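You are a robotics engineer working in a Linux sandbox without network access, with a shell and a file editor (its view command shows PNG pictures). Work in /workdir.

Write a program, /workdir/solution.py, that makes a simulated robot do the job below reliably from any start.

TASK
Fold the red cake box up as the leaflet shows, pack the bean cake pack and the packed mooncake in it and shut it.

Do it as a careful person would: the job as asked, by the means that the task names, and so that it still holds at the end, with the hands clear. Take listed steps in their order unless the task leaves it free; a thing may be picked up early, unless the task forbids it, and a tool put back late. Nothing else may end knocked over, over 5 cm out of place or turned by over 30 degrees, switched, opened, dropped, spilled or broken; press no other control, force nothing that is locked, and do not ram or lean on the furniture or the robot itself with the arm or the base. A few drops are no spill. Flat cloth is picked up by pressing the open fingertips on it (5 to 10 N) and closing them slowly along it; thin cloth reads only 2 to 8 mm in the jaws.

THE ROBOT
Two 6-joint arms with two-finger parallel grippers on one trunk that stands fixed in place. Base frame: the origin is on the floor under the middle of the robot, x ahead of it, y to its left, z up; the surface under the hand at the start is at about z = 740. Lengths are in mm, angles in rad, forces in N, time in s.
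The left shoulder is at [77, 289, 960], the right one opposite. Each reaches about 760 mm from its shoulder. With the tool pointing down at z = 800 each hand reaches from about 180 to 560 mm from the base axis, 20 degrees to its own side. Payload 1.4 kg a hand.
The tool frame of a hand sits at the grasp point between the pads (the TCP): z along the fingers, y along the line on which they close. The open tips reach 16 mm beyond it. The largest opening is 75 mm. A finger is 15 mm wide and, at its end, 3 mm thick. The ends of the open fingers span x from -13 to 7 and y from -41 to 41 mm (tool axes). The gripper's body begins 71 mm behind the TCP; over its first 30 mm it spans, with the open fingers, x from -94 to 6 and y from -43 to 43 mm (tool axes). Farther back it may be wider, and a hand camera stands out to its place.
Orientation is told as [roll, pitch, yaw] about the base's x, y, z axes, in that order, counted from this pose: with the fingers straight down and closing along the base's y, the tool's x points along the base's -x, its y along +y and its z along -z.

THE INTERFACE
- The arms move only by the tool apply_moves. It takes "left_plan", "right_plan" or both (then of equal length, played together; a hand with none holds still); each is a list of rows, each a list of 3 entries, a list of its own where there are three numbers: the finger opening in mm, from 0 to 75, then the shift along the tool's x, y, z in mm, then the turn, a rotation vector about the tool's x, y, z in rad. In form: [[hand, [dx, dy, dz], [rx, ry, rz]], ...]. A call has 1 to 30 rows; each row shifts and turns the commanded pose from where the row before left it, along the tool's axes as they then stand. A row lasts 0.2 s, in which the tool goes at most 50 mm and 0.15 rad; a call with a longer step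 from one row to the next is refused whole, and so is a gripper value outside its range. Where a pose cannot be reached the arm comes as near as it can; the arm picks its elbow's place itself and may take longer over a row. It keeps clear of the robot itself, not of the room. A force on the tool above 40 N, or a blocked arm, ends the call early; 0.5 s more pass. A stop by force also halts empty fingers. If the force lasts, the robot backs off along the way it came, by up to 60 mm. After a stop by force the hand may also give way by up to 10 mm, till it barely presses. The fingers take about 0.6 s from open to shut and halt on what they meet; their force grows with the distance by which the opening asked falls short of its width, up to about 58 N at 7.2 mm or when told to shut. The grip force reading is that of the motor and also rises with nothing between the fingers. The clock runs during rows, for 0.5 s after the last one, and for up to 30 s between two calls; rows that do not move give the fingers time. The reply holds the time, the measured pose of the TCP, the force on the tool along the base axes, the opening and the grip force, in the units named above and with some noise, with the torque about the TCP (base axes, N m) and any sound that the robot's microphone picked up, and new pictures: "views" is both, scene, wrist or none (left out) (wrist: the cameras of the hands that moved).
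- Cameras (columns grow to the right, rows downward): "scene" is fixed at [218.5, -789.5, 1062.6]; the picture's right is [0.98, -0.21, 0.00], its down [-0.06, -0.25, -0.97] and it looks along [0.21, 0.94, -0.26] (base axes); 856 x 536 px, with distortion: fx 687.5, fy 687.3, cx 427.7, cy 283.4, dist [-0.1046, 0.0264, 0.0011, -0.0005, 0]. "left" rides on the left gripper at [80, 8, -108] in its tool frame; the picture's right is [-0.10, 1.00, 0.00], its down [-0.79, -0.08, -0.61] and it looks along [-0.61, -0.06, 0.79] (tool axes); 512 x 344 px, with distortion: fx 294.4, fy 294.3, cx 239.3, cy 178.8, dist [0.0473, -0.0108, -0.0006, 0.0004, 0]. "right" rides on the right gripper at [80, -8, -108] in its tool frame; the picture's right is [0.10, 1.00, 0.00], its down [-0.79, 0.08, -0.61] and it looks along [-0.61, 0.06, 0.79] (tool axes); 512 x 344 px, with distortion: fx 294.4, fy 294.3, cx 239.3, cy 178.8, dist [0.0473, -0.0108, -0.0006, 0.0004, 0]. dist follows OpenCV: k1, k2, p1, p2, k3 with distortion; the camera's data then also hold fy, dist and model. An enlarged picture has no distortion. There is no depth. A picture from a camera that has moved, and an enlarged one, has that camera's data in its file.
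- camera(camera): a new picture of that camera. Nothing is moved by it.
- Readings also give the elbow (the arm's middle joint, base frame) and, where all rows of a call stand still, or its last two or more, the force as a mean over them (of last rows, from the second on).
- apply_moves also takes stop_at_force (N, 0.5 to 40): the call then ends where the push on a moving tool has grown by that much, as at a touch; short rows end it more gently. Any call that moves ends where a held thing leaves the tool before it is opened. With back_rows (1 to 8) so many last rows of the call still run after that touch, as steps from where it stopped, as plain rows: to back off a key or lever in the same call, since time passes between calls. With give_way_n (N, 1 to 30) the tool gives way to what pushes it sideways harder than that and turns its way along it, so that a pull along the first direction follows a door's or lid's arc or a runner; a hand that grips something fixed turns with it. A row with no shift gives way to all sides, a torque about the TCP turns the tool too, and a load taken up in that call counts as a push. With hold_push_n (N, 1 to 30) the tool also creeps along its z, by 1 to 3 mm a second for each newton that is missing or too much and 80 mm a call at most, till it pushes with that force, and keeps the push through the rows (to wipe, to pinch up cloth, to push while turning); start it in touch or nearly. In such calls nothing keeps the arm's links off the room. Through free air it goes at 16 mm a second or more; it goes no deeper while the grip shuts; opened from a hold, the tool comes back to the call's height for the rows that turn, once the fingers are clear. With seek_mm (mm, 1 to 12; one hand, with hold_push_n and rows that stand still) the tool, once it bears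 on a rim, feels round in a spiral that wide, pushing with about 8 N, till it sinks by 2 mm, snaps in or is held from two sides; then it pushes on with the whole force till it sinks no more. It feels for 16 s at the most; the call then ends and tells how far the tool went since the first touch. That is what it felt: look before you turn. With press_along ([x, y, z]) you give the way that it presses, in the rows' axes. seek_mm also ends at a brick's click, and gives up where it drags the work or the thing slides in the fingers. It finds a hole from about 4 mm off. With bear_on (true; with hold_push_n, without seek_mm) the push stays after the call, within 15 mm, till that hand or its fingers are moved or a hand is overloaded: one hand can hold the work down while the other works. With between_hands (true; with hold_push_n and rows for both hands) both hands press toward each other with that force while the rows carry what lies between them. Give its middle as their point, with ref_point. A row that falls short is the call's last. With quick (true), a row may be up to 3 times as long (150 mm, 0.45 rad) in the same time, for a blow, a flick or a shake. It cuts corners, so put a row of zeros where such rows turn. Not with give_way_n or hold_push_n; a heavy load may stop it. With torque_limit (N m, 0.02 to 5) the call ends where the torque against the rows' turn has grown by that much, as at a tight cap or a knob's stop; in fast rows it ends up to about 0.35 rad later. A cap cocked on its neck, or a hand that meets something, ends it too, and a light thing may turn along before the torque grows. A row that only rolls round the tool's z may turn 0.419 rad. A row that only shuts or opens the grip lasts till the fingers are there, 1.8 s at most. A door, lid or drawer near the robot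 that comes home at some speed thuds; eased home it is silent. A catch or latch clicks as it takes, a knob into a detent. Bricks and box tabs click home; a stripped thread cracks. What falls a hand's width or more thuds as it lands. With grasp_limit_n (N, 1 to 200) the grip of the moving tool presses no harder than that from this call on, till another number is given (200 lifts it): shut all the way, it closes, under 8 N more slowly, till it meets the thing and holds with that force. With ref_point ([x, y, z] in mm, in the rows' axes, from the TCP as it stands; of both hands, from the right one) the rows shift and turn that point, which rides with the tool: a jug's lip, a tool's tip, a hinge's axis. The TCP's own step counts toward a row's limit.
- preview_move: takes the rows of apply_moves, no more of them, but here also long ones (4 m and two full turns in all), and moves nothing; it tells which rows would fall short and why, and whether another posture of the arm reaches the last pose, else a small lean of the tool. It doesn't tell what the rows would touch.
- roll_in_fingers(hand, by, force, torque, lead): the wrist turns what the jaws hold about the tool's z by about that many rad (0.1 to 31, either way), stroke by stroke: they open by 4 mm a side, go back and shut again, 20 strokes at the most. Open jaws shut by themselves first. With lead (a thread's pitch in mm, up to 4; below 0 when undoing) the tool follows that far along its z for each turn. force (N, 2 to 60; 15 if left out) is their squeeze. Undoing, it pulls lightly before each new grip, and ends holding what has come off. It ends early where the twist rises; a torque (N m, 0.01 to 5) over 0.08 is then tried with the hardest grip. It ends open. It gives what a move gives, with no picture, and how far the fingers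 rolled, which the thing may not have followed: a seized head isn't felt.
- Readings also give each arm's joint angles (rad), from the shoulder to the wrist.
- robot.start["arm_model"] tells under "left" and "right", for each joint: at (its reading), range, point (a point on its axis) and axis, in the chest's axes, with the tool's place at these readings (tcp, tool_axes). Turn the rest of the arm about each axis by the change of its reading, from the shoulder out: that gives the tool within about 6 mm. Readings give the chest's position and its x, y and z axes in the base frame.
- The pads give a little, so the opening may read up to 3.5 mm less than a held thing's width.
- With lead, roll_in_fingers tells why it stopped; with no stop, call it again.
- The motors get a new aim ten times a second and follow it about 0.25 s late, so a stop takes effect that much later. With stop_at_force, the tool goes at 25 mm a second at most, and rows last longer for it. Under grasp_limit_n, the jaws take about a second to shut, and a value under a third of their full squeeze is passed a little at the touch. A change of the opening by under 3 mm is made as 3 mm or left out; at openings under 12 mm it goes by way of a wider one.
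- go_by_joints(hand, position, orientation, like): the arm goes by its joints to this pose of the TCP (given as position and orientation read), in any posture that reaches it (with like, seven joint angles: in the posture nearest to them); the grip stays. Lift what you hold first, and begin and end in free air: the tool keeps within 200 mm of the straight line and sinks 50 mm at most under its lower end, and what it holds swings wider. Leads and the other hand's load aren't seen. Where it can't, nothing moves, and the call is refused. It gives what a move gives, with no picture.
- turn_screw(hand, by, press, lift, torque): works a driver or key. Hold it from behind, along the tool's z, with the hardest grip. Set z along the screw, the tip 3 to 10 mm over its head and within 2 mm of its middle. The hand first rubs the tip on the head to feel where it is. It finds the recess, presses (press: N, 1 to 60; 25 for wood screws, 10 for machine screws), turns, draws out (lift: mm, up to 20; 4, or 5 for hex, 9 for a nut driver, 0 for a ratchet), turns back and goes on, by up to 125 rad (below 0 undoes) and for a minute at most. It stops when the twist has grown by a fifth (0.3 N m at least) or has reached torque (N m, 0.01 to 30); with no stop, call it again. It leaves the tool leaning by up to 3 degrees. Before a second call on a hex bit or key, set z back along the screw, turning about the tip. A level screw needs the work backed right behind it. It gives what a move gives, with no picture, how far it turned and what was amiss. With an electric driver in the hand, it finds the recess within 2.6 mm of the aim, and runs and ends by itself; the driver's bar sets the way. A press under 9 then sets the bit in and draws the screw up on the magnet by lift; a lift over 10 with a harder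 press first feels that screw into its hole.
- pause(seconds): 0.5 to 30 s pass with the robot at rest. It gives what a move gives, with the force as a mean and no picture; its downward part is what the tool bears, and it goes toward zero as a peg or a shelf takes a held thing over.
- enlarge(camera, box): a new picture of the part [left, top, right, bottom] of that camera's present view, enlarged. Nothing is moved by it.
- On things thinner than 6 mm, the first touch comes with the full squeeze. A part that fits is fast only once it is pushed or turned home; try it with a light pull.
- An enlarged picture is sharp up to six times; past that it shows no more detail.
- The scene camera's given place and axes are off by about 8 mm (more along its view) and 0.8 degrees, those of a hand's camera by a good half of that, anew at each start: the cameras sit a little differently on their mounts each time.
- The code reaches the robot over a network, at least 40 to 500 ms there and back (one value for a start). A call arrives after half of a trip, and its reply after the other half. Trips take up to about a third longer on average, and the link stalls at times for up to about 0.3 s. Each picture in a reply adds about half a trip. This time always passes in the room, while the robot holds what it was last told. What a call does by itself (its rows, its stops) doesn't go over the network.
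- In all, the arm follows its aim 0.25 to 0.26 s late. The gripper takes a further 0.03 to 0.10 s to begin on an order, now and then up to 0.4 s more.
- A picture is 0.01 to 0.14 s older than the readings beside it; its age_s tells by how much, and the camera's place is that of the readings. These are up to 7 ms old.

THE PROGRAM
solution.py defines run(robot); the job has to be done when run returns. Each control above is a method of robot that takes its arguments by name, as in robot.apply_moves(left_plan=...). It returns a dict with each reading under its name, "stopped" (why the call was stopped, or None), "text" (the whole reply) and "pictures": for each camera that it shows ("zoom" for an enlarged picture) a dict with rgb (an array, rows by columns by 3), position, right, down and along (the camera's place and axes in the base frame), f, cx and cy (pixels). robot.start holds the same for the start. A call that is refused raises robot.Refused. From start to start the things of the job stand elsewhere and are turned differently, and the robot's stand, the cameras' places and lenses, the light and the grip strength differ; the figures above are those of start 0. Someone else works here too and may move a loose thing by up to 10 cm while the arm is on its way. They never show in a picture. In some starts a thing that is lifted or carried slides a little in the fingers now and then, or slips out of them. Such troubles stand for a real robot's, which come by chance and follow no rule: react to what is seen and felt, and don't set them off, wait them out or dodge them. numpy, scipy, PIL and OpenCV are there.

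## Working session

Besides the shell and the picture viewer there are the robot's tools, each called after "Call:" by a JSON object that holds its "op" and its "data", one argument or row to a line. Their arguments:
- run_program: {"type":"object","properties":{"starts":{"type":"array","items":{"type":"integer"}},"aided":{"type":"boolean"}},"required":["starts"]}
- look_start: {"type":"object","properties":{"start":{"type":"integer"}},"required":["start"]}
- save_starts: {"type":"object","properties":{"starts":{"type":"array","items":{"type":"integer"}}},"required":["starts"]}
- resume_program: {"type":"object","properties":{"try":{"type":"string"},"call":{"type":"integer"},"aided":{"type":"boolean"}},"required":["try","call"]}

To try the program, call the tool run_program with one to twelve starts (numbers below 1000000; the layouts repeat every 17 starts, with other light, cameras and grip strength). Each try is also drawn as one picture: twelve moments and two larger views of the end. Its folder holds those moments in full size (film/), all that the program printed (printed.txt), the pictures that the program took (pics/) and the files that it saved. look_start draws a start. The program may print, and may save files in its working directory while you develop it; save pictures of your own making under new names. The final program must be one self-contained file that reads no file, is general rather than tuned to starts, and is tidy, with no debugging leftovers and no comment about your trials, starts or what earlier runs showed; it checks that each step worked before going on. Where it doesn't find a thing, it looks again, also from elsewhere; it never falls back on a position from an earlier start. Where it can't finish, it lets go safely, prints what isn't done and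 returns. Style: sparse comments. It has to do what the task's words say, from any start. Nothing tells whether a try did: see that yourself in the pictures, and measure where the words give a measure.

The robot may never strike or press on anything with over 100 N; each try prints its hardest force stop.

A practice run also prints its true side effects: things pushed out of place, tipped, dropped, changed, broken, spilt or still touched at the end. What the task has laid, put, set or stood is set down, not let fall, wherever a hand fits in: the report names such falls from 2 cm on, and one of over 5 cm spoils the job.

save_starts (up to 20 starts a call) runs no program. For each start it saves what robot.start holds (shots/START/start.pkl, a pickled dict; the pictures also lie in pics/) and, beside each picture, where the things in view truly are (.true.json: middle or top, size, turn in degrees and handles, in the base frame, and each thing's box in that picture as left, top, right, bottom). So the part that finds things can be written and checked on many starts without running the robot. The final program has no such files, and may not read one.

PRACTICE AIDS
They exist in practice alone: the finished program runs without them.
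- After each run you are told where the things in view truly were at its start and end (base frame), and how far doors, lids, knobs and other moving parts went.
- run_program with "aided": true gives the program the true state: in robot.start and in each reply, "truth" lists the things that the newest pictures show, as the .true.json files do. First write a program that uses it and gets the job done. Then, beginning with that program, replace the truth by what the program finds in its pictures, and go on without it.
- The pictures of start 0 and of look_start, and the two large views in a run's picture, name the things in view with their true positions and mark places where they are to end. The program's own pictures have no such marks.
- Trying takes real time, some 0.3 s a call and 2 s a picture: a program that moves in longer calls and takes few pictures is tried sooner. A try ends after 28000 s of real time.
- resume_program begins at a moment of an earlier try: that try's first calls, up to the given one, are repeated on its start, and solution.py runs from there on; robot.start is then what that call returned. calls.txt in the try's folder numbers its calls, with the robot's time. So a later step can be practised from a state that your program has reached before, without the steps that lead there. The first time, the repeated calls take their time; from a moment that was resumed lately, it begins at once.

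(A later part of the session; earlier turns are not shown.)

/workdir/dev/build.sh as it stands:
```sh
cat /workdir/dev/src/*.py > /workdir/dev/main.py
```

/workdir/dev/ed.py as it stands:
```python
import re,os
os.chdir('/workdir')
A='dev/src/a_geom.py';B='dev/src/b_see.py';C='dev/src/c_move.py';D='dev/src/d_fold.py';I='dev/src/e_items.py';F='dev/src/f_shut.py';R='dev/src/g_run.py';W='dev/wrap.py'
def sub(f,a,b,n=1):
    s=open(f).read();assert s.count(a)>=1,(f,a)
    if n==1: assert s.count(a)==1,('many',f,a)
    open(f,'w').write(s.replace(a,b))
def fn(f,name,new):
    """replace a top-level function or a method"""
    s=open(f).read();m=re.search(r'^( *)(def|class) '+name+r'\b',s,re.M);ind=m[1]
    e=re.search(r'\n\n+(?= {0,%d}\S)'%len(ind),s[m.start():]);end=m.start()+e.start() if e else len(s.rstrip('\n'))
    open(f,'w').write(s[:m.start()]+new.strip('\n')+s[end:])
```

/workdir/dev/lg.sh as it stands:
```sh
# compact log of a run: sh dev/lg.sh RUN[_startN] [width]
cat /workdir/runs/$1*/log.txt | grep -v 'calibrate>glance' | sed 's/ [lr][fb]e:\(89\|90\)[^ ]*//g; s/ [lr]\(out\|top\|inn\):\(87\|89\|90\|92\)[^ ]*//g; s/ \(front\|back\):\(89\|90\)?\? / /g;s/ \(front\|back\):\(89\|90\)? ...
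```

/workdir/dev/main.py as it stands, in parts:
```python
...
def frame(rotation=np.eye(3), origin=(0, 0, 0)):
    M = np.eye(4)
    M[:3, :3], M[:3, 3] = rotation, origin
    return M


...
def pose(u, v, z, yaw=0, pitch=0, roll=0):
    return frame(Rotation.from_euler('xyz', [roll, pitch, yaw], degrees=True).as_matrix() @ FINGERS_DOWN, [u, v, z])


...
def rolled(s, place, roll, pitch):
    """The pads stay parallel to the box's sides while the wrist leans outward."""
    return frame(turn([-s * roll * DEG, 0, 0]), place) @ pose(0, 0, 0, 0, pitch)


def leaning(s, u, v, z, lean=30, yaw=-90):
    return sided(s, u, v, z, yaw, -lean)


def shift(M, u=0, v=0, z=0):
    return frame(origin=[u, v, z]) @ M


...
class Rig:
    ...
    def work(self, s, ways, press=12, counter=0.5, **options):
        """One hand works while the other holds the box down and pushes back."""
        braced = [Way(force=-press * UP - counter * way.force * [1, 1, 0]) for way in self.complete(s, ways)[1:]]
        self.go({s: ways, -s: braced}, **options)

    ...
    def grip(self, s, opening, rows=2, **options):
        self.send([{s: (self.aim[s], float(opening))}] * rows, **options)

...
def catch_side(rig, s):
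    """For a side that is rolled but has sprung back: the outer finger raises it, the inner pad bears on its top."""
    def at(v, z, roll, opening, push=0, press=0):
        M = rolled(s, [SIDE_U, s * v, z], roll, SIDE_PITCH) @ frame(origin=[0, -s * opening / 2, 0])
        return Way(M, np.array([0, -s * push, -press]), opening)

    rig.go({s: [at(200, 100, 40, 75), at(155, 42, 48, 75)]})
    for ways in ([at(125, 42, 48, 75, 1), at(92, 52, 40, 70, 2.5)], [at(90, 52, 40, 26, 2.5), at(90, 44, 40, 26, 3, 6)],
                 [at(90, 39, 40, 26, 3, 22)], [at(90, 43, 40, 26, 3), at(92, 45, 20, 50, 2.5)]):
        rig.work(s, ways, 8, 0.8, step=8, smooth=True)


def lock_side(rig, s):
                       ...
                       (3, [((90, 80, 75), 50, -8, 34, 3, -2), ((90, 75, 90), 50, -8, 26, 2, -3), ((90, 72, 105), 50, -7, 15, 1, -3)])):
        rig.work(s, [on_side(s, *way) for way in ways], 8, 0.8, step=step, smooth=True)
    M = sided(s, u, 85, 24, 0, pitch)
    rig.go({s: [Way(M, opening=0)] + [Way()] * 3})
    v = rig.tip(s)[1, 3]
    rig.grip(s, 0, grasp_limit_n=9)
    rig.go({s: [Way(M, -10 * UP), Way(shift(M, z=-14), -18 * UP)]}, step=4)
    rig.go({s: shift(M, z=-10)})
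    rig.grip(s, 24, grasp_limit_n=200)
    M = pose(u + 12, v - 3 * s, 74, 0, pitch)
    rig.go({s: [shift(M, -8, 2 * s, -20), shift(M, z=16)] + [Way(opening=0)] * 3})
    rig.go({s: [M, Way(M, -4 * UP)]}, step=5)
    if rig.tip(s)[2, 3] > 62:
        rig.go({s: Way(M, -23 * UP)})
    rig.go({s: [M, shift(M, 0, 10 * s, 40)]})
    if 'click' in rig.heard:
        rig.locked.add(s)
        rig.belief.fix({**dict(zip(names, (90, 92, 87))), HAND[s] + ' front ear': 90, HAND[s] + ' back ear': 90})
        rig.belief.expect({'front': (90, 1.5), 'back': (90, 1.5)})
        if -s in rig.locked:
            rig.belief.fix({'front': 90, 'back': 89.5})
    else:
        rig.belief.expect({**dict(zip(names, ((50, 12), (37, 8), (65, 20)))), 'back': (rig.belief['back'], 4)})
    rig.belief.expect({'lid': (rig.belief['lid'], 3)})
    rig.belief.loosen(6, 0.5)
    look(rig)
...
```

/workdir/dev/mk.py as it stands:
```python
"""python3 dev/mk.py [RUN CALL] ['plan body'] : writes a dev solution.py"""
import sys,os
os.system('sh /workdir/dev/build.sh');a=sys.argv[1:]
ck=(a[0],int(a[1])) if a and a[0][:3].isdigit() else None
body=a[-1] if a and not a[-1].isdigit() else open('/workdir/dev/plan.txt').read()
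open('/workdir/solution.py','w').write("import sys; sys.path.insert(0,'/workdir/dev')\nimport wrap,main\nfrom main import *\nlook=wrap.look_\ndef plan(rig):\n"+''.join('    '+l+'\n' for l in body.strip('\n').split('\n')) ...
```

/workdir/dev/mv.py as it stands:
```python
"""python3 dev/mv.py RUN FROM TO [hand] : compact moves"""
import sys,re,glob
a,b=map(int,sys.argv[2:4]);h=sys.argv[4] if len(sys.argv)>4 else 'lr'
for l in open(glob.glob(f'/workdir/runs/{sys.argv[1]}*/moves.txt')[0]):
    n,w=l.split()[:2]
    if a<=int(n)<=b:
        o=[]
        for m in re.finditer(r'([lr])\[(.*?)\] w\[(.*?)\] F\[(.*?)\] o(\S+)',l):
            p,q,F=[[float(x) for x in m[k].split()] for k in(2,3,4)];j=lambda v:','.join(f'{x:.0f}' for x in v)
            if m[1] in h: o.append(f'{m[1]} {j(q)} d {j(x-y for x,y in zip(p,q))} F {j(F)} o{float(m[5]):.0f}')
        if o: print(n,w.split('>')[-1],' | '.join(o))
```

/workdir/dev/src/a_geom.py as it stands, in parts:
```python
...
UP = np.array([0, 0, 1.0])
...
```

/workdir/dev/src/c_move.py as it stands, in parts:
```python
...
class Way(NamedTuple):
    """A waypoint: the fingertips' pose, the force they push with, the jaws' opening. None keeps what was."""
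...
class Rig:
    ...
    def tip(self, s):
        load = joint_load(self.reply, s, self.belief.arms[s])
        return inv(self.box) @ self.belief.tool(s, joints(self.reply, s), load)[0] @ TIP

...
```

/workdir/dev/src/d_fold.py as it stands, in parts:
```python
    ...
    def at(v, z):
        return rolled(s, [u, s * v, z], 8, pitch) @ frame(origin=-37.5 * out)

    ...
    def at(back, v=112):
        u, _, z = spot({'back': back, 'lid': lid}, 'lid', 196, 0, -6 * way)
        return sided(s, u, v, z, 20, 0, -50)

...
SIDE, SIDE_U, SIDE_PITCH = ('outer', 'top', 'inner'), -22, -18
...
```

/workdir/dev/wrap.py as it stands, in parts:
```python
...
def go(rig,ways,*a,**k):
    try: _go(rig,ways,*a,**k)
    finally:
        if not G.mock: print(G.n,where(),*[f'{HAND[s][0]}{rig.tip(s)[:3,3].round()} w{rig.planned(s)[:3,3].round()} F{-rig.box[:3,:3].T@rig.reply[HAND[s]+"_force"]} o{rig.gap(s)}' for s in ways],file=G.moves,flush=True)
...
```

Call:
{"op": "resume_program", "data": {
  "try": "099_start31",
  "call": 277,
  "aided": true
}}

```text
start 31: the program ran to its end; ended at 608 s after 32 calls; force stops 0; side effects: gift front is still touched; gift right side is still touched; gift right inner is still touched; picture: runs/102_start31/film.png
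truly, at the start (base frame, mm): red cake box middle [288.0, 208.0, 741.0], turned -67.0 degrees; bean cake pack middle [301.0, -202.0, 750.0], turned 52.0 degrees; red cake box inside top [291.0, 210.0, 743.0], turned -67.0 degrees; packed mooncake middle [252.0, -75.0, 751.0], turned 11.0 degrees; yellow t-shirt middle [427.0, -456.0, 766.0], its own corners (two of the hem, then the upper outer ends) [[445.0, -464.0, 741.0], [411.0, -406.0, 741.0], [389.0, -369.0, 745.0], [493.0, -529.0, 741.0]], the middle of its top edge [426.0, -341.0, 741.0], 24% lying open; red cake box back wall middle [376.0, 245.0, 741.0], turned to -0.0 degrees (shut 90.0, open 0.0); red cake box lid middle [463.0, 281.0, 741.0], turned to -0.0 degrees (shut 90.0, open 0.0); red cake box left back ear middle [331.0, 348.0, 741.0], turned to 0.0 degrees (shut 90.0, open 0.0); red cake box right back ear middle [418.0, 141.0, 741.0], turned to 0.0 degrees (shut 90.0, open 0.0); red cake box left lid wing middle [424.0, 376.0, 741.0], turned to 0.0 degrees (shut 90.0, open 0.0); red cake box right lid wing middle [503.0, 187.0, 741.0], turned to 0.0 degrees (shut 90.0, open 0.0); red cake box left outer wall middle [241.0, 321.0, 741.0], turned to 0.0 degrees (shut 90.0, open 0.0); red cake box right outer wall middle [335.0, 95.0, 741.0], turned to 0.0 degrees (shut 90.0, open 0.0); red cake box tuck flap middle [546.0, 316.0, 741.0], turned to -0.0 degrees (shut 90.0, open 0.0); red cake box left wall top middle [226.0, 355.0, 741.0], turned to 0.0 degrees (shut 90.0, open 0.0); red cake box right wall top middle [349.0, 60.0, 741.0], turned to 0.0 degrees (shut 90.0, open 0.0)
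truly, at the end (base frame, mm): red cake box middle [414.0, 97.0, 743.0], turned -93.0 degrees; bean cake pack middle [392.0, -254.0, 750.0], turned -1.0 degrees; red cake box inside top [418.0, 97.0, 744.0], turned -93.0 degrees; red cake box right front ear middle [374.0, 14.0, 778.0], turned to 89.1 degrees (shut 90.0, open 0.0); red cake box right wall top middle [410.0, 3.0, 814.0], turned to 39.6 degrees (shut 90.0, open 0.0); red cake box right inner wall middle [411.0, 36.0, 805.0], turned to 77.9 degrees (shut 90.0, open 0.0); red cake box right outer wall middle [410.0, 5.0, 778.0], turned to 82.2 degrees (shut 90.0, open 0.0); red cake box front wall middle [351.0, 101.0, 776.0], turned to 86.7 degrees (shut 90.0, open 0.0); red cake box left front ear middle [341.0, 209.0, 773.0], turned to -32.5 degrees (shut 90.0, open 0.0); red cake box right back ear middle [446.0, 11.0, 778.0], turned to 89.2 degrees (shut 90.0, open 0.0); red cake box left outer wall middle [420.0, 220.0, 742.0], turned to 0.7 degrees (shut 90.0, open 0.0); red cake box right lid wing middle [479.0, -7.0, 872.0], turned to 1.4 degrees (shut 90.0, open 0.0); red cake box back wall middle [477.0, 95.0, 777.0], turned to 87.3 degrees (shut 90.0, open 0.0); red cake box left wall top middle [421.0, 257.0, 742.0], turned to 0.7 degrees (shut 90.0, open 0.0); red cake box left back ear middle [491.0, 205.0, 773.0], turned to -18.7 degrees (shut 90.0, open 0.0); red cake box lid middle [484.0, 96.0, 870.0], turned to -2.3 degrees (shut 90.0, open 0.0)
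truly, parts that move: red cake box back wall turns from 90 (shut) to 0 (open) degrees: -0 at the start, -0 to 88.4 on the way, 87.3 at the end; red cake box lid turns from 90 (shut) to 0 (open) degrees: -0 at the start, -2.3 to -0 on the way, -2.3 at the end; red cake box left back ear turns from 90 (shut) to 0 (open) degrees: 0 at the start, -18.7 to 0 on the way, -18.7 at the end; red cake box right back ear turns from 90 (shut) to 0 (open) degrees: 0 at the start, 0 to 90.5 on the way, 89.2 at the end; red cake box left lid wing turns from 90 (shut) to 0 (open) degrees: 0 at the start, 0 to 22.6 on the way, 22.6 at the end; red cake box right lid wing turns from 90 (shut) to 0 (open) degrees: 0 at the start, 0 to 1.4 on the way, 1.4 at the end; red cake box left outer wall turns from 90 (shut) to 0 (open) degrees: 0 at the start, 0 to 0.7 on the way, 0.7 at the end; red cake box right outer wall turns from 90 (shut) to 0 (open) degrees: 0 at the start, 0 to 90.4 on the way, 82.2 at the end
calls 309 t 607.9 real 140
```

```bash
cd /workdir; cat runs/102*/log.txt | tail -5 | cut -c1-300; python3 - <<'E'
import cv2,numpy as np
ims=[cv2.resize(cv2.imread(f'/workdir/runs/102_start31/z_{k}.png'),(540,450)) for k in (1,2,3,4)]
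im=np.vstack([np.hstack(ims[:2]),np.hstack(ims[2:])]);im=(255*(im/255)**.65).astype(np.uint8)
cv2.imwrite('/tmp/a.png',im)
E
```

```text
288    !!  None stopped in row 7 (right hand): the held thing left the tool; the commanded pose is now the measured one []
292 1 {'rfe': 89.2, 'rtop': 46.4, 'rout': 87.3, 'rinn': 100.5, 'front': 86.4, 'rbe': 89.3, 'rwin': 1.4, 'back': 87.9, 'lid': -2.2} [422.0, 110.0, 742.0] [-23. -79.  49.] [1.1, -0.3, 8.3] 24.8
297 2 {'rfe': 89.2, 'rtop': 46.3, 'rout': 87.3, 'rinn': 100.7, 'front': 86.3, 'rbe': 89.3, 'rwin': 1.4, 'back': 87.9, 'lid': -2.2} [422.0, 110.0, 742.0] [-29. -83.  42.] [0.7, -1.7, 25.0] 24.8
302 3 {'rfe': 89.2, 'rout': 87.6, 'rinn': 89.7, 'rtop': 60.5, 'front': 86.3, 'rbe': 89.3, 'back': 87.9, 'rwin': 1.4} [421.0, 107.0, 742.0] [-31. -81.  31.] [2.2, 3.2, 20.3] 32.6
307 4 {'rfe': 89.2, 'rout': 87.6, 'rinn': 88.8, 'rtop': 61.6, 'front': 86.3, 'rbe': 89.3, 'back': 87.9, 'rwin': 1.4} [421.0, 107.0, 742.0] [-34. -82.  26.] [1.3, 0.3, 28.1] 32.2
```

View /tmp/a.png

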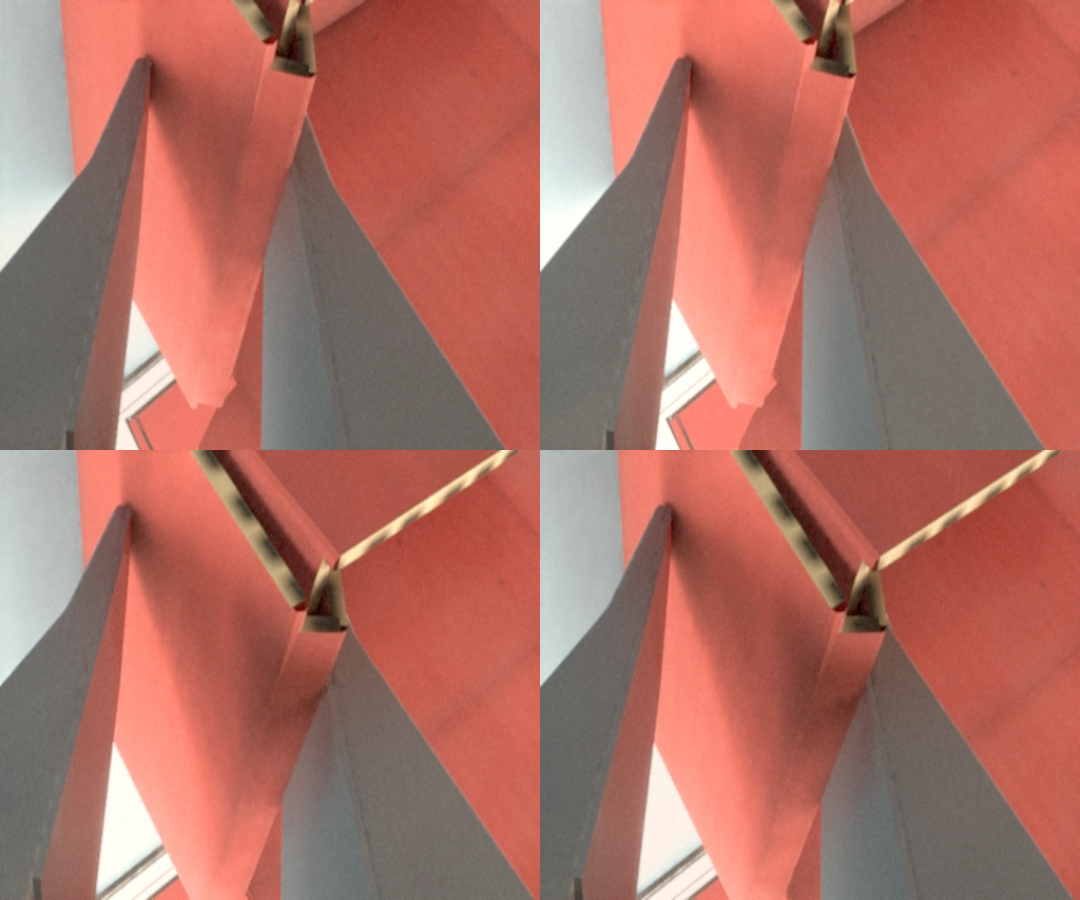

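```bash
cd /workdir; python3 - <<'E'
exec(open('dev/ed.py').read())
sub(D,"""[at(90, 52, 40, 26, 2.5), at(90, 44, 40, 26, 3, 6)],
                 [at(90, 39, 40, 26, 3, 22)], [at(90, 43, 40, 26, 3), at(92, 45, 20, 50, 2.5)]):""","""[at(92, 40, 58, 50, 2.5), at(93, 25, 58, 50, 2.5, 5)],
                 [at(94, 19, 58, 50, 3, 24)], [at(93, 27, 58, 50, 3), at(92, 45, 20, 50, 2.5)]):""")
sub(D,"""    rig.grip(s, 24, grasp_limit_n=200)
    M = pose(u + 12, v - 3 * s, 74, 0, pitch)
    rig.go({s: [shift(M, -8, 2 * s, -20), shift(M, z=16)] + [Way(opening=0)] * 3})
    rig.go({s: [M, Way(M, -4 * UP)]}, step=5)
    if rig.tip(s)[2, 3] > 62:
        rig.go({s: Way(M, -23 * UP)})
    rig.go({s: [M, shift(M, 0, 10 * s, 40)]})
    if 'click' in rig.heard:
        rig.locked.add(s)
""","""    clicked, M = 'click' in rig.heard, pose(u + 12, v - 3 * s, 74, 0, pitch)
    rig.grip(s, 24 if clicked else 70, grasp_limit_n=200)
    rig.go({s: [shift(M, -8, 2 * s, -20), shift(M, z=16)]})
    if clicked:
        rig.grip(s, 0)
        rig.go({s: [M, Way(M, -4 * UP)]}, step=5)
        if rig.tip(s)[2, 3] > 62:
            rig.go({s: Way(M, -23 * UP)})
        rig.go({s: [M, shift(M, 0, 10 * s, 40)]})
        rig.locked.add(s)
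""")
E
python3 dev/mk.py 099_start31 277 'wrap.G.watch=("lock_side","tilt_front")
rig.belief.expect({"right top":(37,5),"right inner":(68,5)})
build_side(rig,RIGHT,rig.places[2],1)'
```

```text
(no output)
```

Call:
{"op": "resume_program", "data": {
  "try": "099_start31",
  "call": 277,
  "aided": true
}}

```text
start 31: the program ran to its end; ended at 596 s after 8 calls; force stops 0; side effects: gift front is still touched; gift right side is still touched; gift right inner is still touched; picture: runs/103_start31/film.png
truly, at the start (base frame, mm): red cake box middle [288.0, 208.0, 741.0], turned -67.0 degrees; bean cake pack middle [301.0, -202.0, 750.0], turned 52.0 degrees; red cake box inside top [291.0, 210.0, 743.0], turned -67.0 degrees; packed mooncake middle [252.0, -75.0, 751.0], turned 11.0 degrees; yellow t-shirt middle [427.0, -456.0, 766.0], its own corners (two of the hem, then the upper outer ends) [[445.0, -464.0, 741.0], [411.0, -406.0, 741.0], [389.0, -369.0, 745.0], [493.0, -529.0, 741.0]], the middle of its top edge [426.0, -341.0, 741.0], 24% lying open; red cake box back wall middle [376.0, 245.0, 741.0], turned to -0.0 degrees (shut 90.0, open 0.0); red cake box lid middle [463.0, 281.0, 741.0], turned to -0.0 degrees (shut 90.0, open 0.0); red cake box left back ear middle [331.0, 348.0, 741.0], turned to 0.0 degrees (shut 90.0, open 0.0); red cake box right back ear middle [418.0, 141.0, 741.0], turned to 0.0 degrees (shut 90.0, open 0.0); red cake box left lid wing middle [424.0, 376.0, 741.0], turned to 0.0 degrees (shut 90.0, open 0.0); red cake box right lid wing middle [503.0, 187.0, 741.0], turned to 0.0 degrees (shut 90.0, open 0.0); red cake box left outer wall middle [241.0, 321.0, 741.0], turned to 0.0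 degrees (shut 90.0, open 0.0); red cake box right outer wall middle [335.0, 95.0, 741.0], turned to 0.0 degrees (shut 90.0, open 0.0); red cake box tuck flap middle [546.0, 316.0, 741.0], turned to -0.0 degrees (shut 90.0, open 0.0); red cake box left wall top middle [226.0, 355.0, 741.0], turned to 0.0 degrees (shut 90.0, open 0.0); red cake box right wall top middle [349.0, 60.0, 741.0], turned to 0.0 degrees (shut 90.0, open 0.0)
truly, at the end (base frame, mm): red cake box middle [421.0, 110.0, 742.0], turned -91.0 degrees; bean cake pack middle [392.0, -254.0, 750.0], turned -1.0 degrees; red cake box inside top [425.0, 110.0, 743.0], turned -91.0 degrees; red cake box right front ear middle [385.0, 25.0, 776.0], turned to 88.7 degrees (shut 90.0, open 0.0); red cake box right outer wall middle [420.0, 18.0, 775.0], turned to 82.9 degrees (shut 90.0, open 0.0); red cake box right wall top middle [420.0, 16.0, 812.0], turned to 46.8 degrees (shut 90.0, open 0.0); red cake box right inner wall middle [421.0, 47.0, 797.0], turned to 80.8 degrees (shut 90.0, open 0.0); red cake box front wall middle [358.0, 111.0, 775.0], turned to 86.8 degrees (shut 90.0, open 0.0); red cake box left front ear middle [344.0, 219.0, 773.0], turned to -32.5 degrees (shut 90.0, open 0.0); red cake box right back ear middle [455.0, 24.0, 775.0], turned to 88.9 degrees (shut 90.0, open 0.0); red cake box left outer wall middle [423.0, 233.0, 742.0], turned to 0.4 degrees (shut 90.0, open 0.0); red cake box right lid wing middle [487.0, 7.0, 870.0], turned to 1.4 degrees (shut 90.0, open 0.0); red cake box back wall middle [484.0, 109.0, 776.0], turned to 88.2 degrees (shut 90.0, open 0.0); red cake box left wall top middle [423.0, 270.0, 742.0], turned to 0.7 degrees (shut 90.0, open 0.0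); red cake box left back ear middle [494.0, 220.0, 774.0], turned to -18.7 degrees (shut 90.0, open 0.0); red cake box left lid wing middle [481.0, 210.0, 871.0], turned to 22.6 degrees (shut 90.0, open 0.0)
truly, parts that move: red cake box back wall turns from 90 (shut) to 0 (open) degrees: -0 at the start, -0 to 88.4 on the way, 88.2 at the end; red cake box lid turns from 90 (shut) to 0 (open) degrees: -0 at the start, -1.9 to -0 on the way, -1.9 at the end; red cake box left back ear turns from 90 (shut) to 0 (open) degrees: 0 at the start, -18.7 to 0 on the way, -18.7 at the end; red cake box right back ear turns from 90 (shut) to 0 (open) degrees: 0 at the start, 0 to 90.5 on the way, 88.9 at the end; red cake box left lid wing turns from 90 (shut) to 0 (open) degrees: 0 at the start, 0 to 22.6 on the way, 22.6 at the end; red cake box right lid wing turns from 90 (shut) to 0 (open) degrees: 0 at the start, 0 to 1.4 on the way, 1.4 at the end; red cake box left outer wall turns from 90 (shut) to 0 (open) degrees: 0 at the start, 0 to 0.4 on the way, 0.4 at the end; red cake box right outer wall turns from 90 (shut) to 0 (open) degrees: 0 at the start, 0 to 90.4 on the way, 82.9 at the end
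TROUBLE stopped in row 10 (right hand): the arm was blocked; the commanded pose is now the measured one ['build_side', 'lock_side', 'catch_side', 'work', 'go', 'go', 'send']
calls 285 t 595.6 real 75
```

```bash
cd /workdir; sh dev/lg.sh 103 200 | sed 's/bean.*//; s/l[fb]e:-[0-9()-]* //g; s/lwin:2[0-9] //; s/red \[/[/'; python3 dev/mv.py 103 282 297 r
```

```text
278    w set_walls>tilt_front front:87 back:88 rinn:70 [421, 109, 742]y-91t0 
281 set_walls>tilt_front lr  220/311 [410 118   0] d[-11   9   1] front:88 back:87 tuck:4? rout:49? rtop:38~4? rinn:69~4 3s
282    w lock_side>catch_side rtop:36 rinn:70 front:87 rout:49 back:88 [421, 109, 742]y-91t0 
283    w lock_side>catch_side rtop:36 rinn:70 front:86 back:88 [421, 109, 742]y-91t0 
284    w lock_side>catch_side rout:82 rtop:42 rinn:81 front:87 back:88 [421, 110, 742]y-91t0 
285    !! lock_side>catch_side None stopped in row 10 (right hand): the arm was blocked; the commanded pose is now the measured one []
285    w lock_side>catch_side rout:83 rtop:47 rinn:81 front:87 back:88 [421, 110, 742]y-91t0 
282 catch_side r -22,-130,70 d -2,2,-1 F 1,0,-2 o75
283 catch_side r -22,-65,74 d -1,3,1 F 1,4,-0 o69
284 catch_side r -22,-80,46 d -5,1,-5 F 1,1,-4 o50
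285 catch_side r -26,-77,38 d 0,0,0 F -0,0,-3 o50
```

```bash
cd /workdir; python3 - <<'E'
exec(open('dev/ed.py').read())
fn(D,'catch_side','''
def bend_top(rig, s):
    """Pushes a side that has sprung back upright, slides up onto its top strip and bears down on that."""
    def at(v, z, push=0, press=0):
        return Way(leaning(s, -8, v, z, 30), np.array([0, -s * push, -press]), 0)

    rig.go({s: [at(200, 100), at(155, 42)]})
    for ways in ([at(125, 44, 1), at(93, 58, 2.5)], [at(92, 68, 2.5), at(87, 75, 3)], [at(85, 73, 3, 8)], [at(82, 69, 4, 25)]):
        rig.work(s, ways, 8, 0.8, step=6)
    rig.work(s, [at(85, 73, 3), at(130, 65), at(160, 70), at(200, 110)], 8, step=15)


def catch_side(rig, s):
    """Gets a side that has sprung back between the jaws; the outer finger raises it."""
    def at(v, z, roll, opening, push=0):
        M = rolled(s, [SIDE_U, s * v, z], roll, SIDE_PITCH) @ frame(origin=[0, -s * opening / 2, 0])
        return Way(M, np.array([0, -s * push, 0]), opening)

    bend_top(rig, s)
    rig.go({s: [at(200, 100, 40, 75), at(155, 42, 48, 75)]})
    rig.work(s, [at(125, 42, 48, 75, 1), at(92, 52, 40, 70, 2.5), at(92, 47, 20, 55, 2.5)], 8, 0.8, step=8, smooth=True)
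''')
E
python3 dev/mk.py 099_start31 277 'wrap.G.watch=("lock_side","tilt_front")
rig.belief.expect({"right top":(37,5),"right inner":(68,5)})
build_side(rig,RIGHT,rig.places[2],1)'
```

```text
(no output)
```

Call:
{"op": "resume_program", "data": {
  "try": "099_start31",
  "call": 277,
  "aided": true
}}

```text
start 31: the program ran to its end; ended at 629 s after 23 calls; force stops 0; side effects: gift front is still touched; picture: runs/104_start31/film.png
truly, at the start (base frame, mm): red cake box middle [288.0, 208.0, 741.0], turned -67.0 degrees; bean cake pack middle [301.0, -202.0, 750.0], turned 52.0 degrees; red cake box inside top [291.0, 210.0, 743.0], turned -67.0 degrees; packed mooncake middle [252.0, -75.0, 751.0], turned 11.0 degrees; yellow t-shirt middle [427.0, -456.0, 766.0], its own corners (two of the hem, then the upper outer ends) [[445.0, -464.0, 741.0], [411.0, -406.0, 741.0], [389.0, -369.0, 745.0], [493.0, -529.0, 741.0]], the middle of its top edge [426.0, -341.0, 741.0], 24% lying open; red cake box back wall middle [376.0, 245.0, 741.0], turned to -0.0 degrees (shut 90.0, open 0.0); red cake box lid middle [463.0, 281.0, 741.0], turned to -0.0 degrees (shut 90.0, open 0.0); red cake box left back ear middle [331.0, 348.0, 741.0], turned to 0.0 degrees (shut 90.0, open 0.0); red cake box right back ear middle [418.0, 141.0, 741.0], turned to 0.0 degrees (shut 90.0, open 0.0); red cake box left lid wing middle [424.0, 376.0, 741.0], turned to 0.0 degrees (shut 90.0, open 0.0); red cake box right lid wing middle [503.0, 187.0, 741.0], turned to 0.0 degrees (shut 90.0, open 0.0); red cake box left outer wall middle [241.0, 321.0, 741.0], turned to 0.0 degrees (shut 90.0, open 0.0); red cake box right outer wall middle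 [335.0, 95.0, 741.0], turned to 0.0 degrees (shut 90.0, open 0.0); red cake box tuck flap middle [546.0, 316.0, 741.0], turned to -0.0 degrees (shut 90.0, open 0.0); red cake box left wall top middle [226.0, 355.0, 741.0], turned to 0.0 degrees (shut 90.0, open 0.0); red cake box right wall top middle [349.0, 60.0, 741.0], turned to 0.0 degrees (shut 90.0, open 0.0)
truly, at the end (base frame, mm): red cake box middle [421.0, 110.0, 742.0], turned -91.0 degrees; bean cake pack middle [392.0, -254.0, 750.0], turned -1.0 degrees; red cake box inside top [425.0, 110.0, 743.0], turned -91.0 degrees; packed mooncake middle [499.0, -272.0, 751.0], turned -91.0 degrees; red cake box front wall middle [358.0, 110.0, 775.0], turned to 86.4 degrees (shut 90.0, open 0.0); red cake box left front ear middle [344.0, 219.0, 773.0], turned to -32.5 degrees (shut 90.0, open 0.0); red cake box left outer wall middle [423.0, 232.0, 742.0], turned to 0.5 degrees (shut 90.0, open 0.0); red cake box left wall top middle [423.0, 270.0, 742.0], turned to 0.6 degrees (shut 90.0, open 0.0); red cake box back wall middle [484.0, 109.0, 776.0], turned to 88.0 degrees (shut 90.0, open 0.0); red cake box right front ear middle [384.0, 24.0, 776.0], turned to 87.8 degrees (shut 90.0, open 0.0); red cake box left back ear middle [494.0, 220.0, 774.0], turned to -18.7 degrees (shut 90.0, open 0.0); red cake box left lid wing middle [481.0, 209.0, 871.0], turned to 22.6 degrees (shut 90.0, open 0.0); red cake box lid middle [490.0, 109.0, 869.0], turned to -2.2 degrees (shut 90.0, open 0.0); red cake box right inner wall middle [420.0, 10.0, 813.0], turned to 71.8 degrees (shut 90.0, open 0.0); red cake box left inner wall middle [424.0, 306.0, 743.0], turned to 0.3 degrees (shut 90.0, open 0.0); red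 cake box right back ear middle [455.0, 24.0, 775.0], turned to 89.0 degrees (shut 90.0, open 0.0)
truly, parts that move: red cake box back wall turns from 90 (shut) to 0 (open) degrees: -0 at the start, -0 to 88.4 on the way, 88 at the end; red cake box lid turns from 90 (shut) to 0 (open) degrees: -0 at the start, -2.2 to -0 on the way, -2.2 at the end; red cake box left back ear turns from 90 (shut) to 0 (open) degrees: 0 at the start, -18.7 to 0 on the way, -18.7 at the end; red cake box right back ear turns from 90 (shut) to 0 (open) degrees: 0 at the start, 0 to 91.9 on the way, 89 at the end; red cake box left lid wing turns from 90 (shut) to 0 (open) degrees: 0 at the start, 0 to 22.6 on the way, 22.6 at the end; red cake box right lid wing turns from 90 (shut) to 0 (open) degrees: 0 at the start, 0 to 1.4 on the way, 1.4 at the end; red cake box left outer wall turns from 90 (shut) to 0 (open) degrees: 0 at the start, 0 to 0.5 on the way, 0.5 at the end; red cake box right outer wall turns from 90 (shut) to 0 (open) degrees: 0 at the start, 0 to 90.5 on the way, 51.7 at the end
calls 300 t 628.5 real 217
```

```bash
cd /workdir; sh dev/lg.sh 104 200 | sed 's/bean.*//; s/l[fb]e:-[0-9()-]* //g; s/lwin:2[0-9] //; s/red \[.*//; s/lock_side>//'; python3 dev/mv.py 104 282 290 r
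```

```text
278    w set_walls>tilt_front front:87 back:88 rinn:70 
281 set_walls>tilt_front lr  220/311 [410 118   0] d[-11   9   1] front:88 back:87 tuck:4? rout:49? rtop:38~4? rinn:69~4 3s
282    w catch_side>bend_top rtop:36 front:87 rout:49 rinn:70 back:88 
283    w catch_side>bend_top rtop:36 front:86 rinn:70 back:88 
284    w catch_side>bend_top rtop:36 front:86 rinn:70 back:88 
285    w catch_side>bend_top rtop:43 front:86 rinn:70 back:88 
286    w catch_side>bend_top rtop:59 front:86 rinn:70 back:88 
287    w catch_side>bend_top front:86 rtop:36 rinn:70 rout:52 back:88 
288    w catch_side rtop:36 front:86 rinn:70 rout:52 back:88 
289    w catch_side rtop:36 rinn:70 front:86 back:88 
290    w lock_side rinn:110 rtop:56 front:86 back:88 
291    w lock_side rinn:119 rtop:58 front:86 back:88 
292    w lock_side rinn:121 rtop:58 front:86 back:88 
293    w grip rinn:120 rtop:59 front:86 back:88 
294    w lock_side rinn:115 front:86 rtop:64 back:88 
295    w lock_side rinn:115 front:86 rtop:65 back:88 
296    w grip rinn:102 front:86 rtop:51 back:88 
297    w lock_side rinn:72 front:86 rtop:36 rout:52 back:88 
300 lock_side lr  210/248 [410 120   1] d[-11  10   2] front:87 back:87 tuck:4? rout:49(52) rtop:35~7? rinn:75~7(72) 3s
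282 bend_top r -8,-155,42 d -3,0,-1 F 2,1,-1 o0
283 bend_top r -8,-93,58 d 0,1,-1 F 2,5,-0 o0
284 bend_top r -8,-87,75 d 0,-2,-4 F -1,3,2 o0
285 bend_top r -8,-85,73 d -2,-3,-4 F 2,5,-7 o0
286 bend_top r -8,-82,69 d -3,-6,-5 F 0,6,-25 o0
287 bend_top r -8,-200,110 d 0,1,-2 F -1,-0,2 o0
288 catch_side r -22,-130,70 d 0,2,0 F -0,1,-2 o75
289 catch_side r -22,-66,56 d 0,5,5 F 3,5,-0 o56
290 lock_side r -22,-77,32 d -1,-13,-8 F 3,3,-0 o46
```

```bash
cd /workdir; python3 - <<'E'
exec(open('dev/ed.py').read())
fn(D,'bend_top','''
def bend_top(rig, s):
    """Pushes a side that has sprung back upright, feels its way up onto the top strip and bears down on that."""
    def at(v, z, push=0, press=0):
        return Way(leaning(s, -8, v, z, 30), np.array([0, -s * push, -press]), 0)

    rig.go({s: [at(200, 100), at(155, 42)]})
    rig.work(s, [at(125, 44, 1), at(93, 58, 2.5)], 8, 0.8, step=6)
    corner = s * rig.tip(s)[1, 3] - 10
    for z in range(70, 92, 3):
        rig.work(s, at(corner, z, 2.5), 8, 0.8, step=6)
        if s * rig.tip(s)[1, 3] < corner + 3:
            break
    z = rig.tip(s)[2, 3]
    rig.work(s, [at(corner, z - 2, 2.5, 8)], 8, 0.8, step=6)
    rig.work(s, [at(corner - 2, z - 7, 3, 25)], 8, 0.8, step=6)
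    rig.work(s, [at(corner, z, 3), at(130, 65), at(160, 70), at(200, 110)], 8, step=15)
''')
E
python3 dev/mk.py 099_start31 277 'wrap.G.watch=("lock_side","tilt_front")
rig.belief.expect({"right top":(37,5),"right inner":(68,5)})
build_side(rig,RIGHT,rig.places[2],1)'
```

```text
(no output)
```

Call:
{"op": "resume_program", "data": {
  "try": "099_start31",
  "call": 277,
  "aided": true
}}

```text
start 31: the program ran to its end; ended at 631 s after 26 calls; force stops 0; side effects: gift front is still touched; picture: runs/105_start31/film.png
truly, at the start (base frame, mm): red cake box middle [288.0, 208.0, 741.0], turned -67.0 degrees; bean cake pack middle [301.0, -202.0, 750.0], turned 52.0 degrees; red cake box inside top [291.0, 210.0, 743.0], turned -67.0 degrees; packed mooncake middle [252.0, -75.0, 751.0], turned 11.0 degrees; yellow t-shirt middle [427.0, -456.0, 766.0], its own corners (two of the hem, then the upper outer ends) [[445.0, -464.0, 741.0], [411.0, -406.0, 741.0], [389.0, -369.0, 745.0], [493.0, -529.0, 741.0]], the middle of its top edge [426.0, -341.0, 741.0], 24% lying open; red cake box back wall middle [376.0, 245.0, 741.0], turned to -0.0 degrees (shut 90.0, open 0.0); red cake box lid middle [463.0, 281.0, 741.0], turned to -0.0 degrees (shut 90.0, open 0.0); red cake box left back ear middle [331.0, 348.0, 741.0], turned to 0.0 degrees (shut 90.0, open 0.0); red cake box right back ear middle [418.0, 141.0, 741.0], turned to 0.0 degrees (shut 90.0, open 0.0); red cake box left lid wing middle [424.0, 376.0, 741.0], turned to 0.0 degrees (shut 90.0, open 0.0); red cake box right lid wing middle [503.0, 187.0, 741.0], turned to 0.0 degrees (shut 90.0, open 0.0); red cake box left outer wall middle [241.0, 321.0, 741.0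], turned to 0.0 degrees (shut 90.0, open 0.0); red cake box right outer wall middle [335.0, 95.0, 741.0], turned to 0.0 degrees (shut 90.0, open 0.0); red cake box tuck flap middle [546.0, 316.0, 741.0], turned to -0.0 degrees (shut 90.0, open 0.0); red cake box left wall top middle [226.0, 355.0, 741.0], turned to 0.0 degrees (shut 90.0, open 0.0); red cake box right wall top middle [349.0, 60.0, 741.0], turned to 0.0 degrees (shut 90.0, open 0.0)
truly, at the end (base frame, mm): red cake box middle [421.0, 109.0, 742.0], turned -91.0 degrees; bean cake pack middle [392.0, -254.0, 750.0], turned -1.0 degrees; red cake box inside top [425.0, 109.0, 743.0], turned -91.0 degrees; packed mooncake middle [499.0, -272.0, 751.0], turned -91.0 degrees; red cake box front wall middle [358.0, 110.0, 775.0], turned to 86.5 degrees (shut 90.0, open 0.0); red cake box left front ear middle [344.0, 219.0, 773.0], turned to -32.5 degrees (shut 90.0, open 0.0); red cake box left outer wall middle [423.0, 232.0, 742.0], turned to 0.7 degrees (shut 90.0, open 0.0); red cake box left wall top middle [423.0, 269.0, 742.0], turned to 0.6 degrees (shut 90.0, open 0.0); red cake box back wall middle [484.0, 109.0, 776.0], turned to 87.6 degrees (shut 90.0, open 0.0); red cake box right front ear middle [384.0, 24.0, 776.0], turned to 87.9 degrees (shut 90.0, open 0.0); red cake box left back ear middle [494.0, 220.0, 774.0], turned to -18.7 degrees (shut 90.0, open 0.0); red cake box left lid wing middle [482.0, 209.0, 871.0], turned to 22.6 degrees (shut 90.0, open 0.0); red cake box right inner wall middle [420.0, 11.0, 812.0], turned to 71.9 degrees (shut 90.0, open 0.0); red cake box lid middle [490.0, 109.0, 869.0], turned to -2.3 degrees (shut 90.0, open 0.0); red cake box left inner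 wall middle [424.0, 306.0, 743.0], turned to 0.3 degrees (shut 90.0, open 0.0); red cake box right back ear middle [455.0, 24.0, 775.0], turned to 88.8 degrees (shut 90.0, open 0.0)
truly, parts that move: red cake box back wall turns from 90 (shut) to 0 (open) degrees: -0 at the start, -0 to 88.4 on the way, 87.6 at the end; red cake box lid turns from 90 (shut) to 0 (open) degrees: -0 at the start, -2.3 to -0 on the way, -2.3 at the end; red cake box left back ear turns from 90 (shut) to 0 (open) degrees: 0 at the start, -18.7 to 0 on the way, -18.7 at the end; red cake box right back ear turns from 90 (shut) to 0 (open) degrees: 0 at the start, 0 to 90.7 on the way, 88.8 at the end; red cake box left lid wing turns from 90 (shut) to 0 (open) degrees: 0 at the start, 0 to 22.6 on the way, 22.6 at the end; red cake box right lid wing turns from 90 (shut) to 0 (open) degrees: 0 at the start, 0 to 1.4 on the way, 1.4 at the end; red cake box left outer wall turns from 90 (shut) to 0 (open) degrees: 0 at the start, 0 to 0.7 on the way, 0.7 at the end; red cake box right outer wall turns from 90 (shut) to 0 (open) degrees: 0 at the start, 0 to 90.4 on the way, 51.7 at the end
calls 303 t 630.0 real 229
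```

```bash
cd /workdir; sh dev/lg.sh 105 200 | sed 's/bean.*//; s/l[fb]e:-[0-9()-]* //g; s/lwin:2[0-9] //; s/red \[.*//; s/lock_side>//' | tail -n +3; python3 dev/mv.py 105 282 294 r | grep bend_top
```

```text
282    w catch_side>bend_top rtop:36 front:87 rout:49 rinn:70 back:88 
283    w catch_side>bend_top rtop:36 front:86 rinn:70 back:88 
284    w catch_side>bend_top rtop:36 front:87 rinn:70 back:88 
285    w catch_side>bend_top rtop:36 front:87 rinn:70 back:88 
286    w catch_side>bend_top rtop:36 front:86 rinn:70 back:88 
287    w catch_side>bend_top rtop:36 rinn:70 front:86 back:88 
288    w catch_side>bend_top rtop:55 rinn:70 front:86 back:88 
289    w catch_side>bend_top rtop:67 front:86 rinn:69 back:88 
290    w catch_side>bend_top front:86 rtop:37 rinn:69 rout:52 back:88 
291    w catch_side rtop:37 front:86 rinn:69 rout:52 back:88 
292    w catch_side rtop:37 rinn:69 front:86 back:88 
293    w lock_side rinn:110 rtop:57 front:86 back:88 
294    w lock_side rinn:120 rtop:59 front:86 back:88 
295    w lock_side rinn:121 rtop:58 front:86 back:88 
296    w grip rinn:120 rtop:59 front:86 back:88 
297    w lock_side rinn:113 front:86 rtop:67 back:88 
298    w lock_side rinn:113 front:86 rtop:67 back:88 
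299    w grip rinn:100 front:86 rtop:52 back:88 
300    w lock_side rinn:72 front:86 rtop:38 rout:52 back:88 
303 lock_side lr  226/277 [410 119   0] d[-11  10   1] front:87 back:87 tuck:4? rout:49 rtop:37~7? rinn:75~7(72) 3s
282 bend_top r -8,-155,42 d -3,0,-2 F 4,1,-1 o0
283 bend_top r -8,-93,58 d 2,1,-1 F 1,5,0 o0
284 bend_top r -8,-82,70 d -1,-10,-7 F 1,6,1 o0
285 bend_top r -8,-82,73 d 0,-10,-8 F -3,2,1 o0
286 bend_top r -8,-82,76 d 0,-7,-5 F -2,2,2 o0
287 bend_top r -8,-82,79 d -1,1,-3 F -1,2,0 o0
288 bend_top r -8,-82,74 d -3,5,0 F 2,3,-11 o0
289 bend_top r -8,-80,69 d -5,0,-2 F 1,4,-28 o0
290 bend_top r -8,-200,110 d -2,0,-5 F -2,-1,2 o0
```

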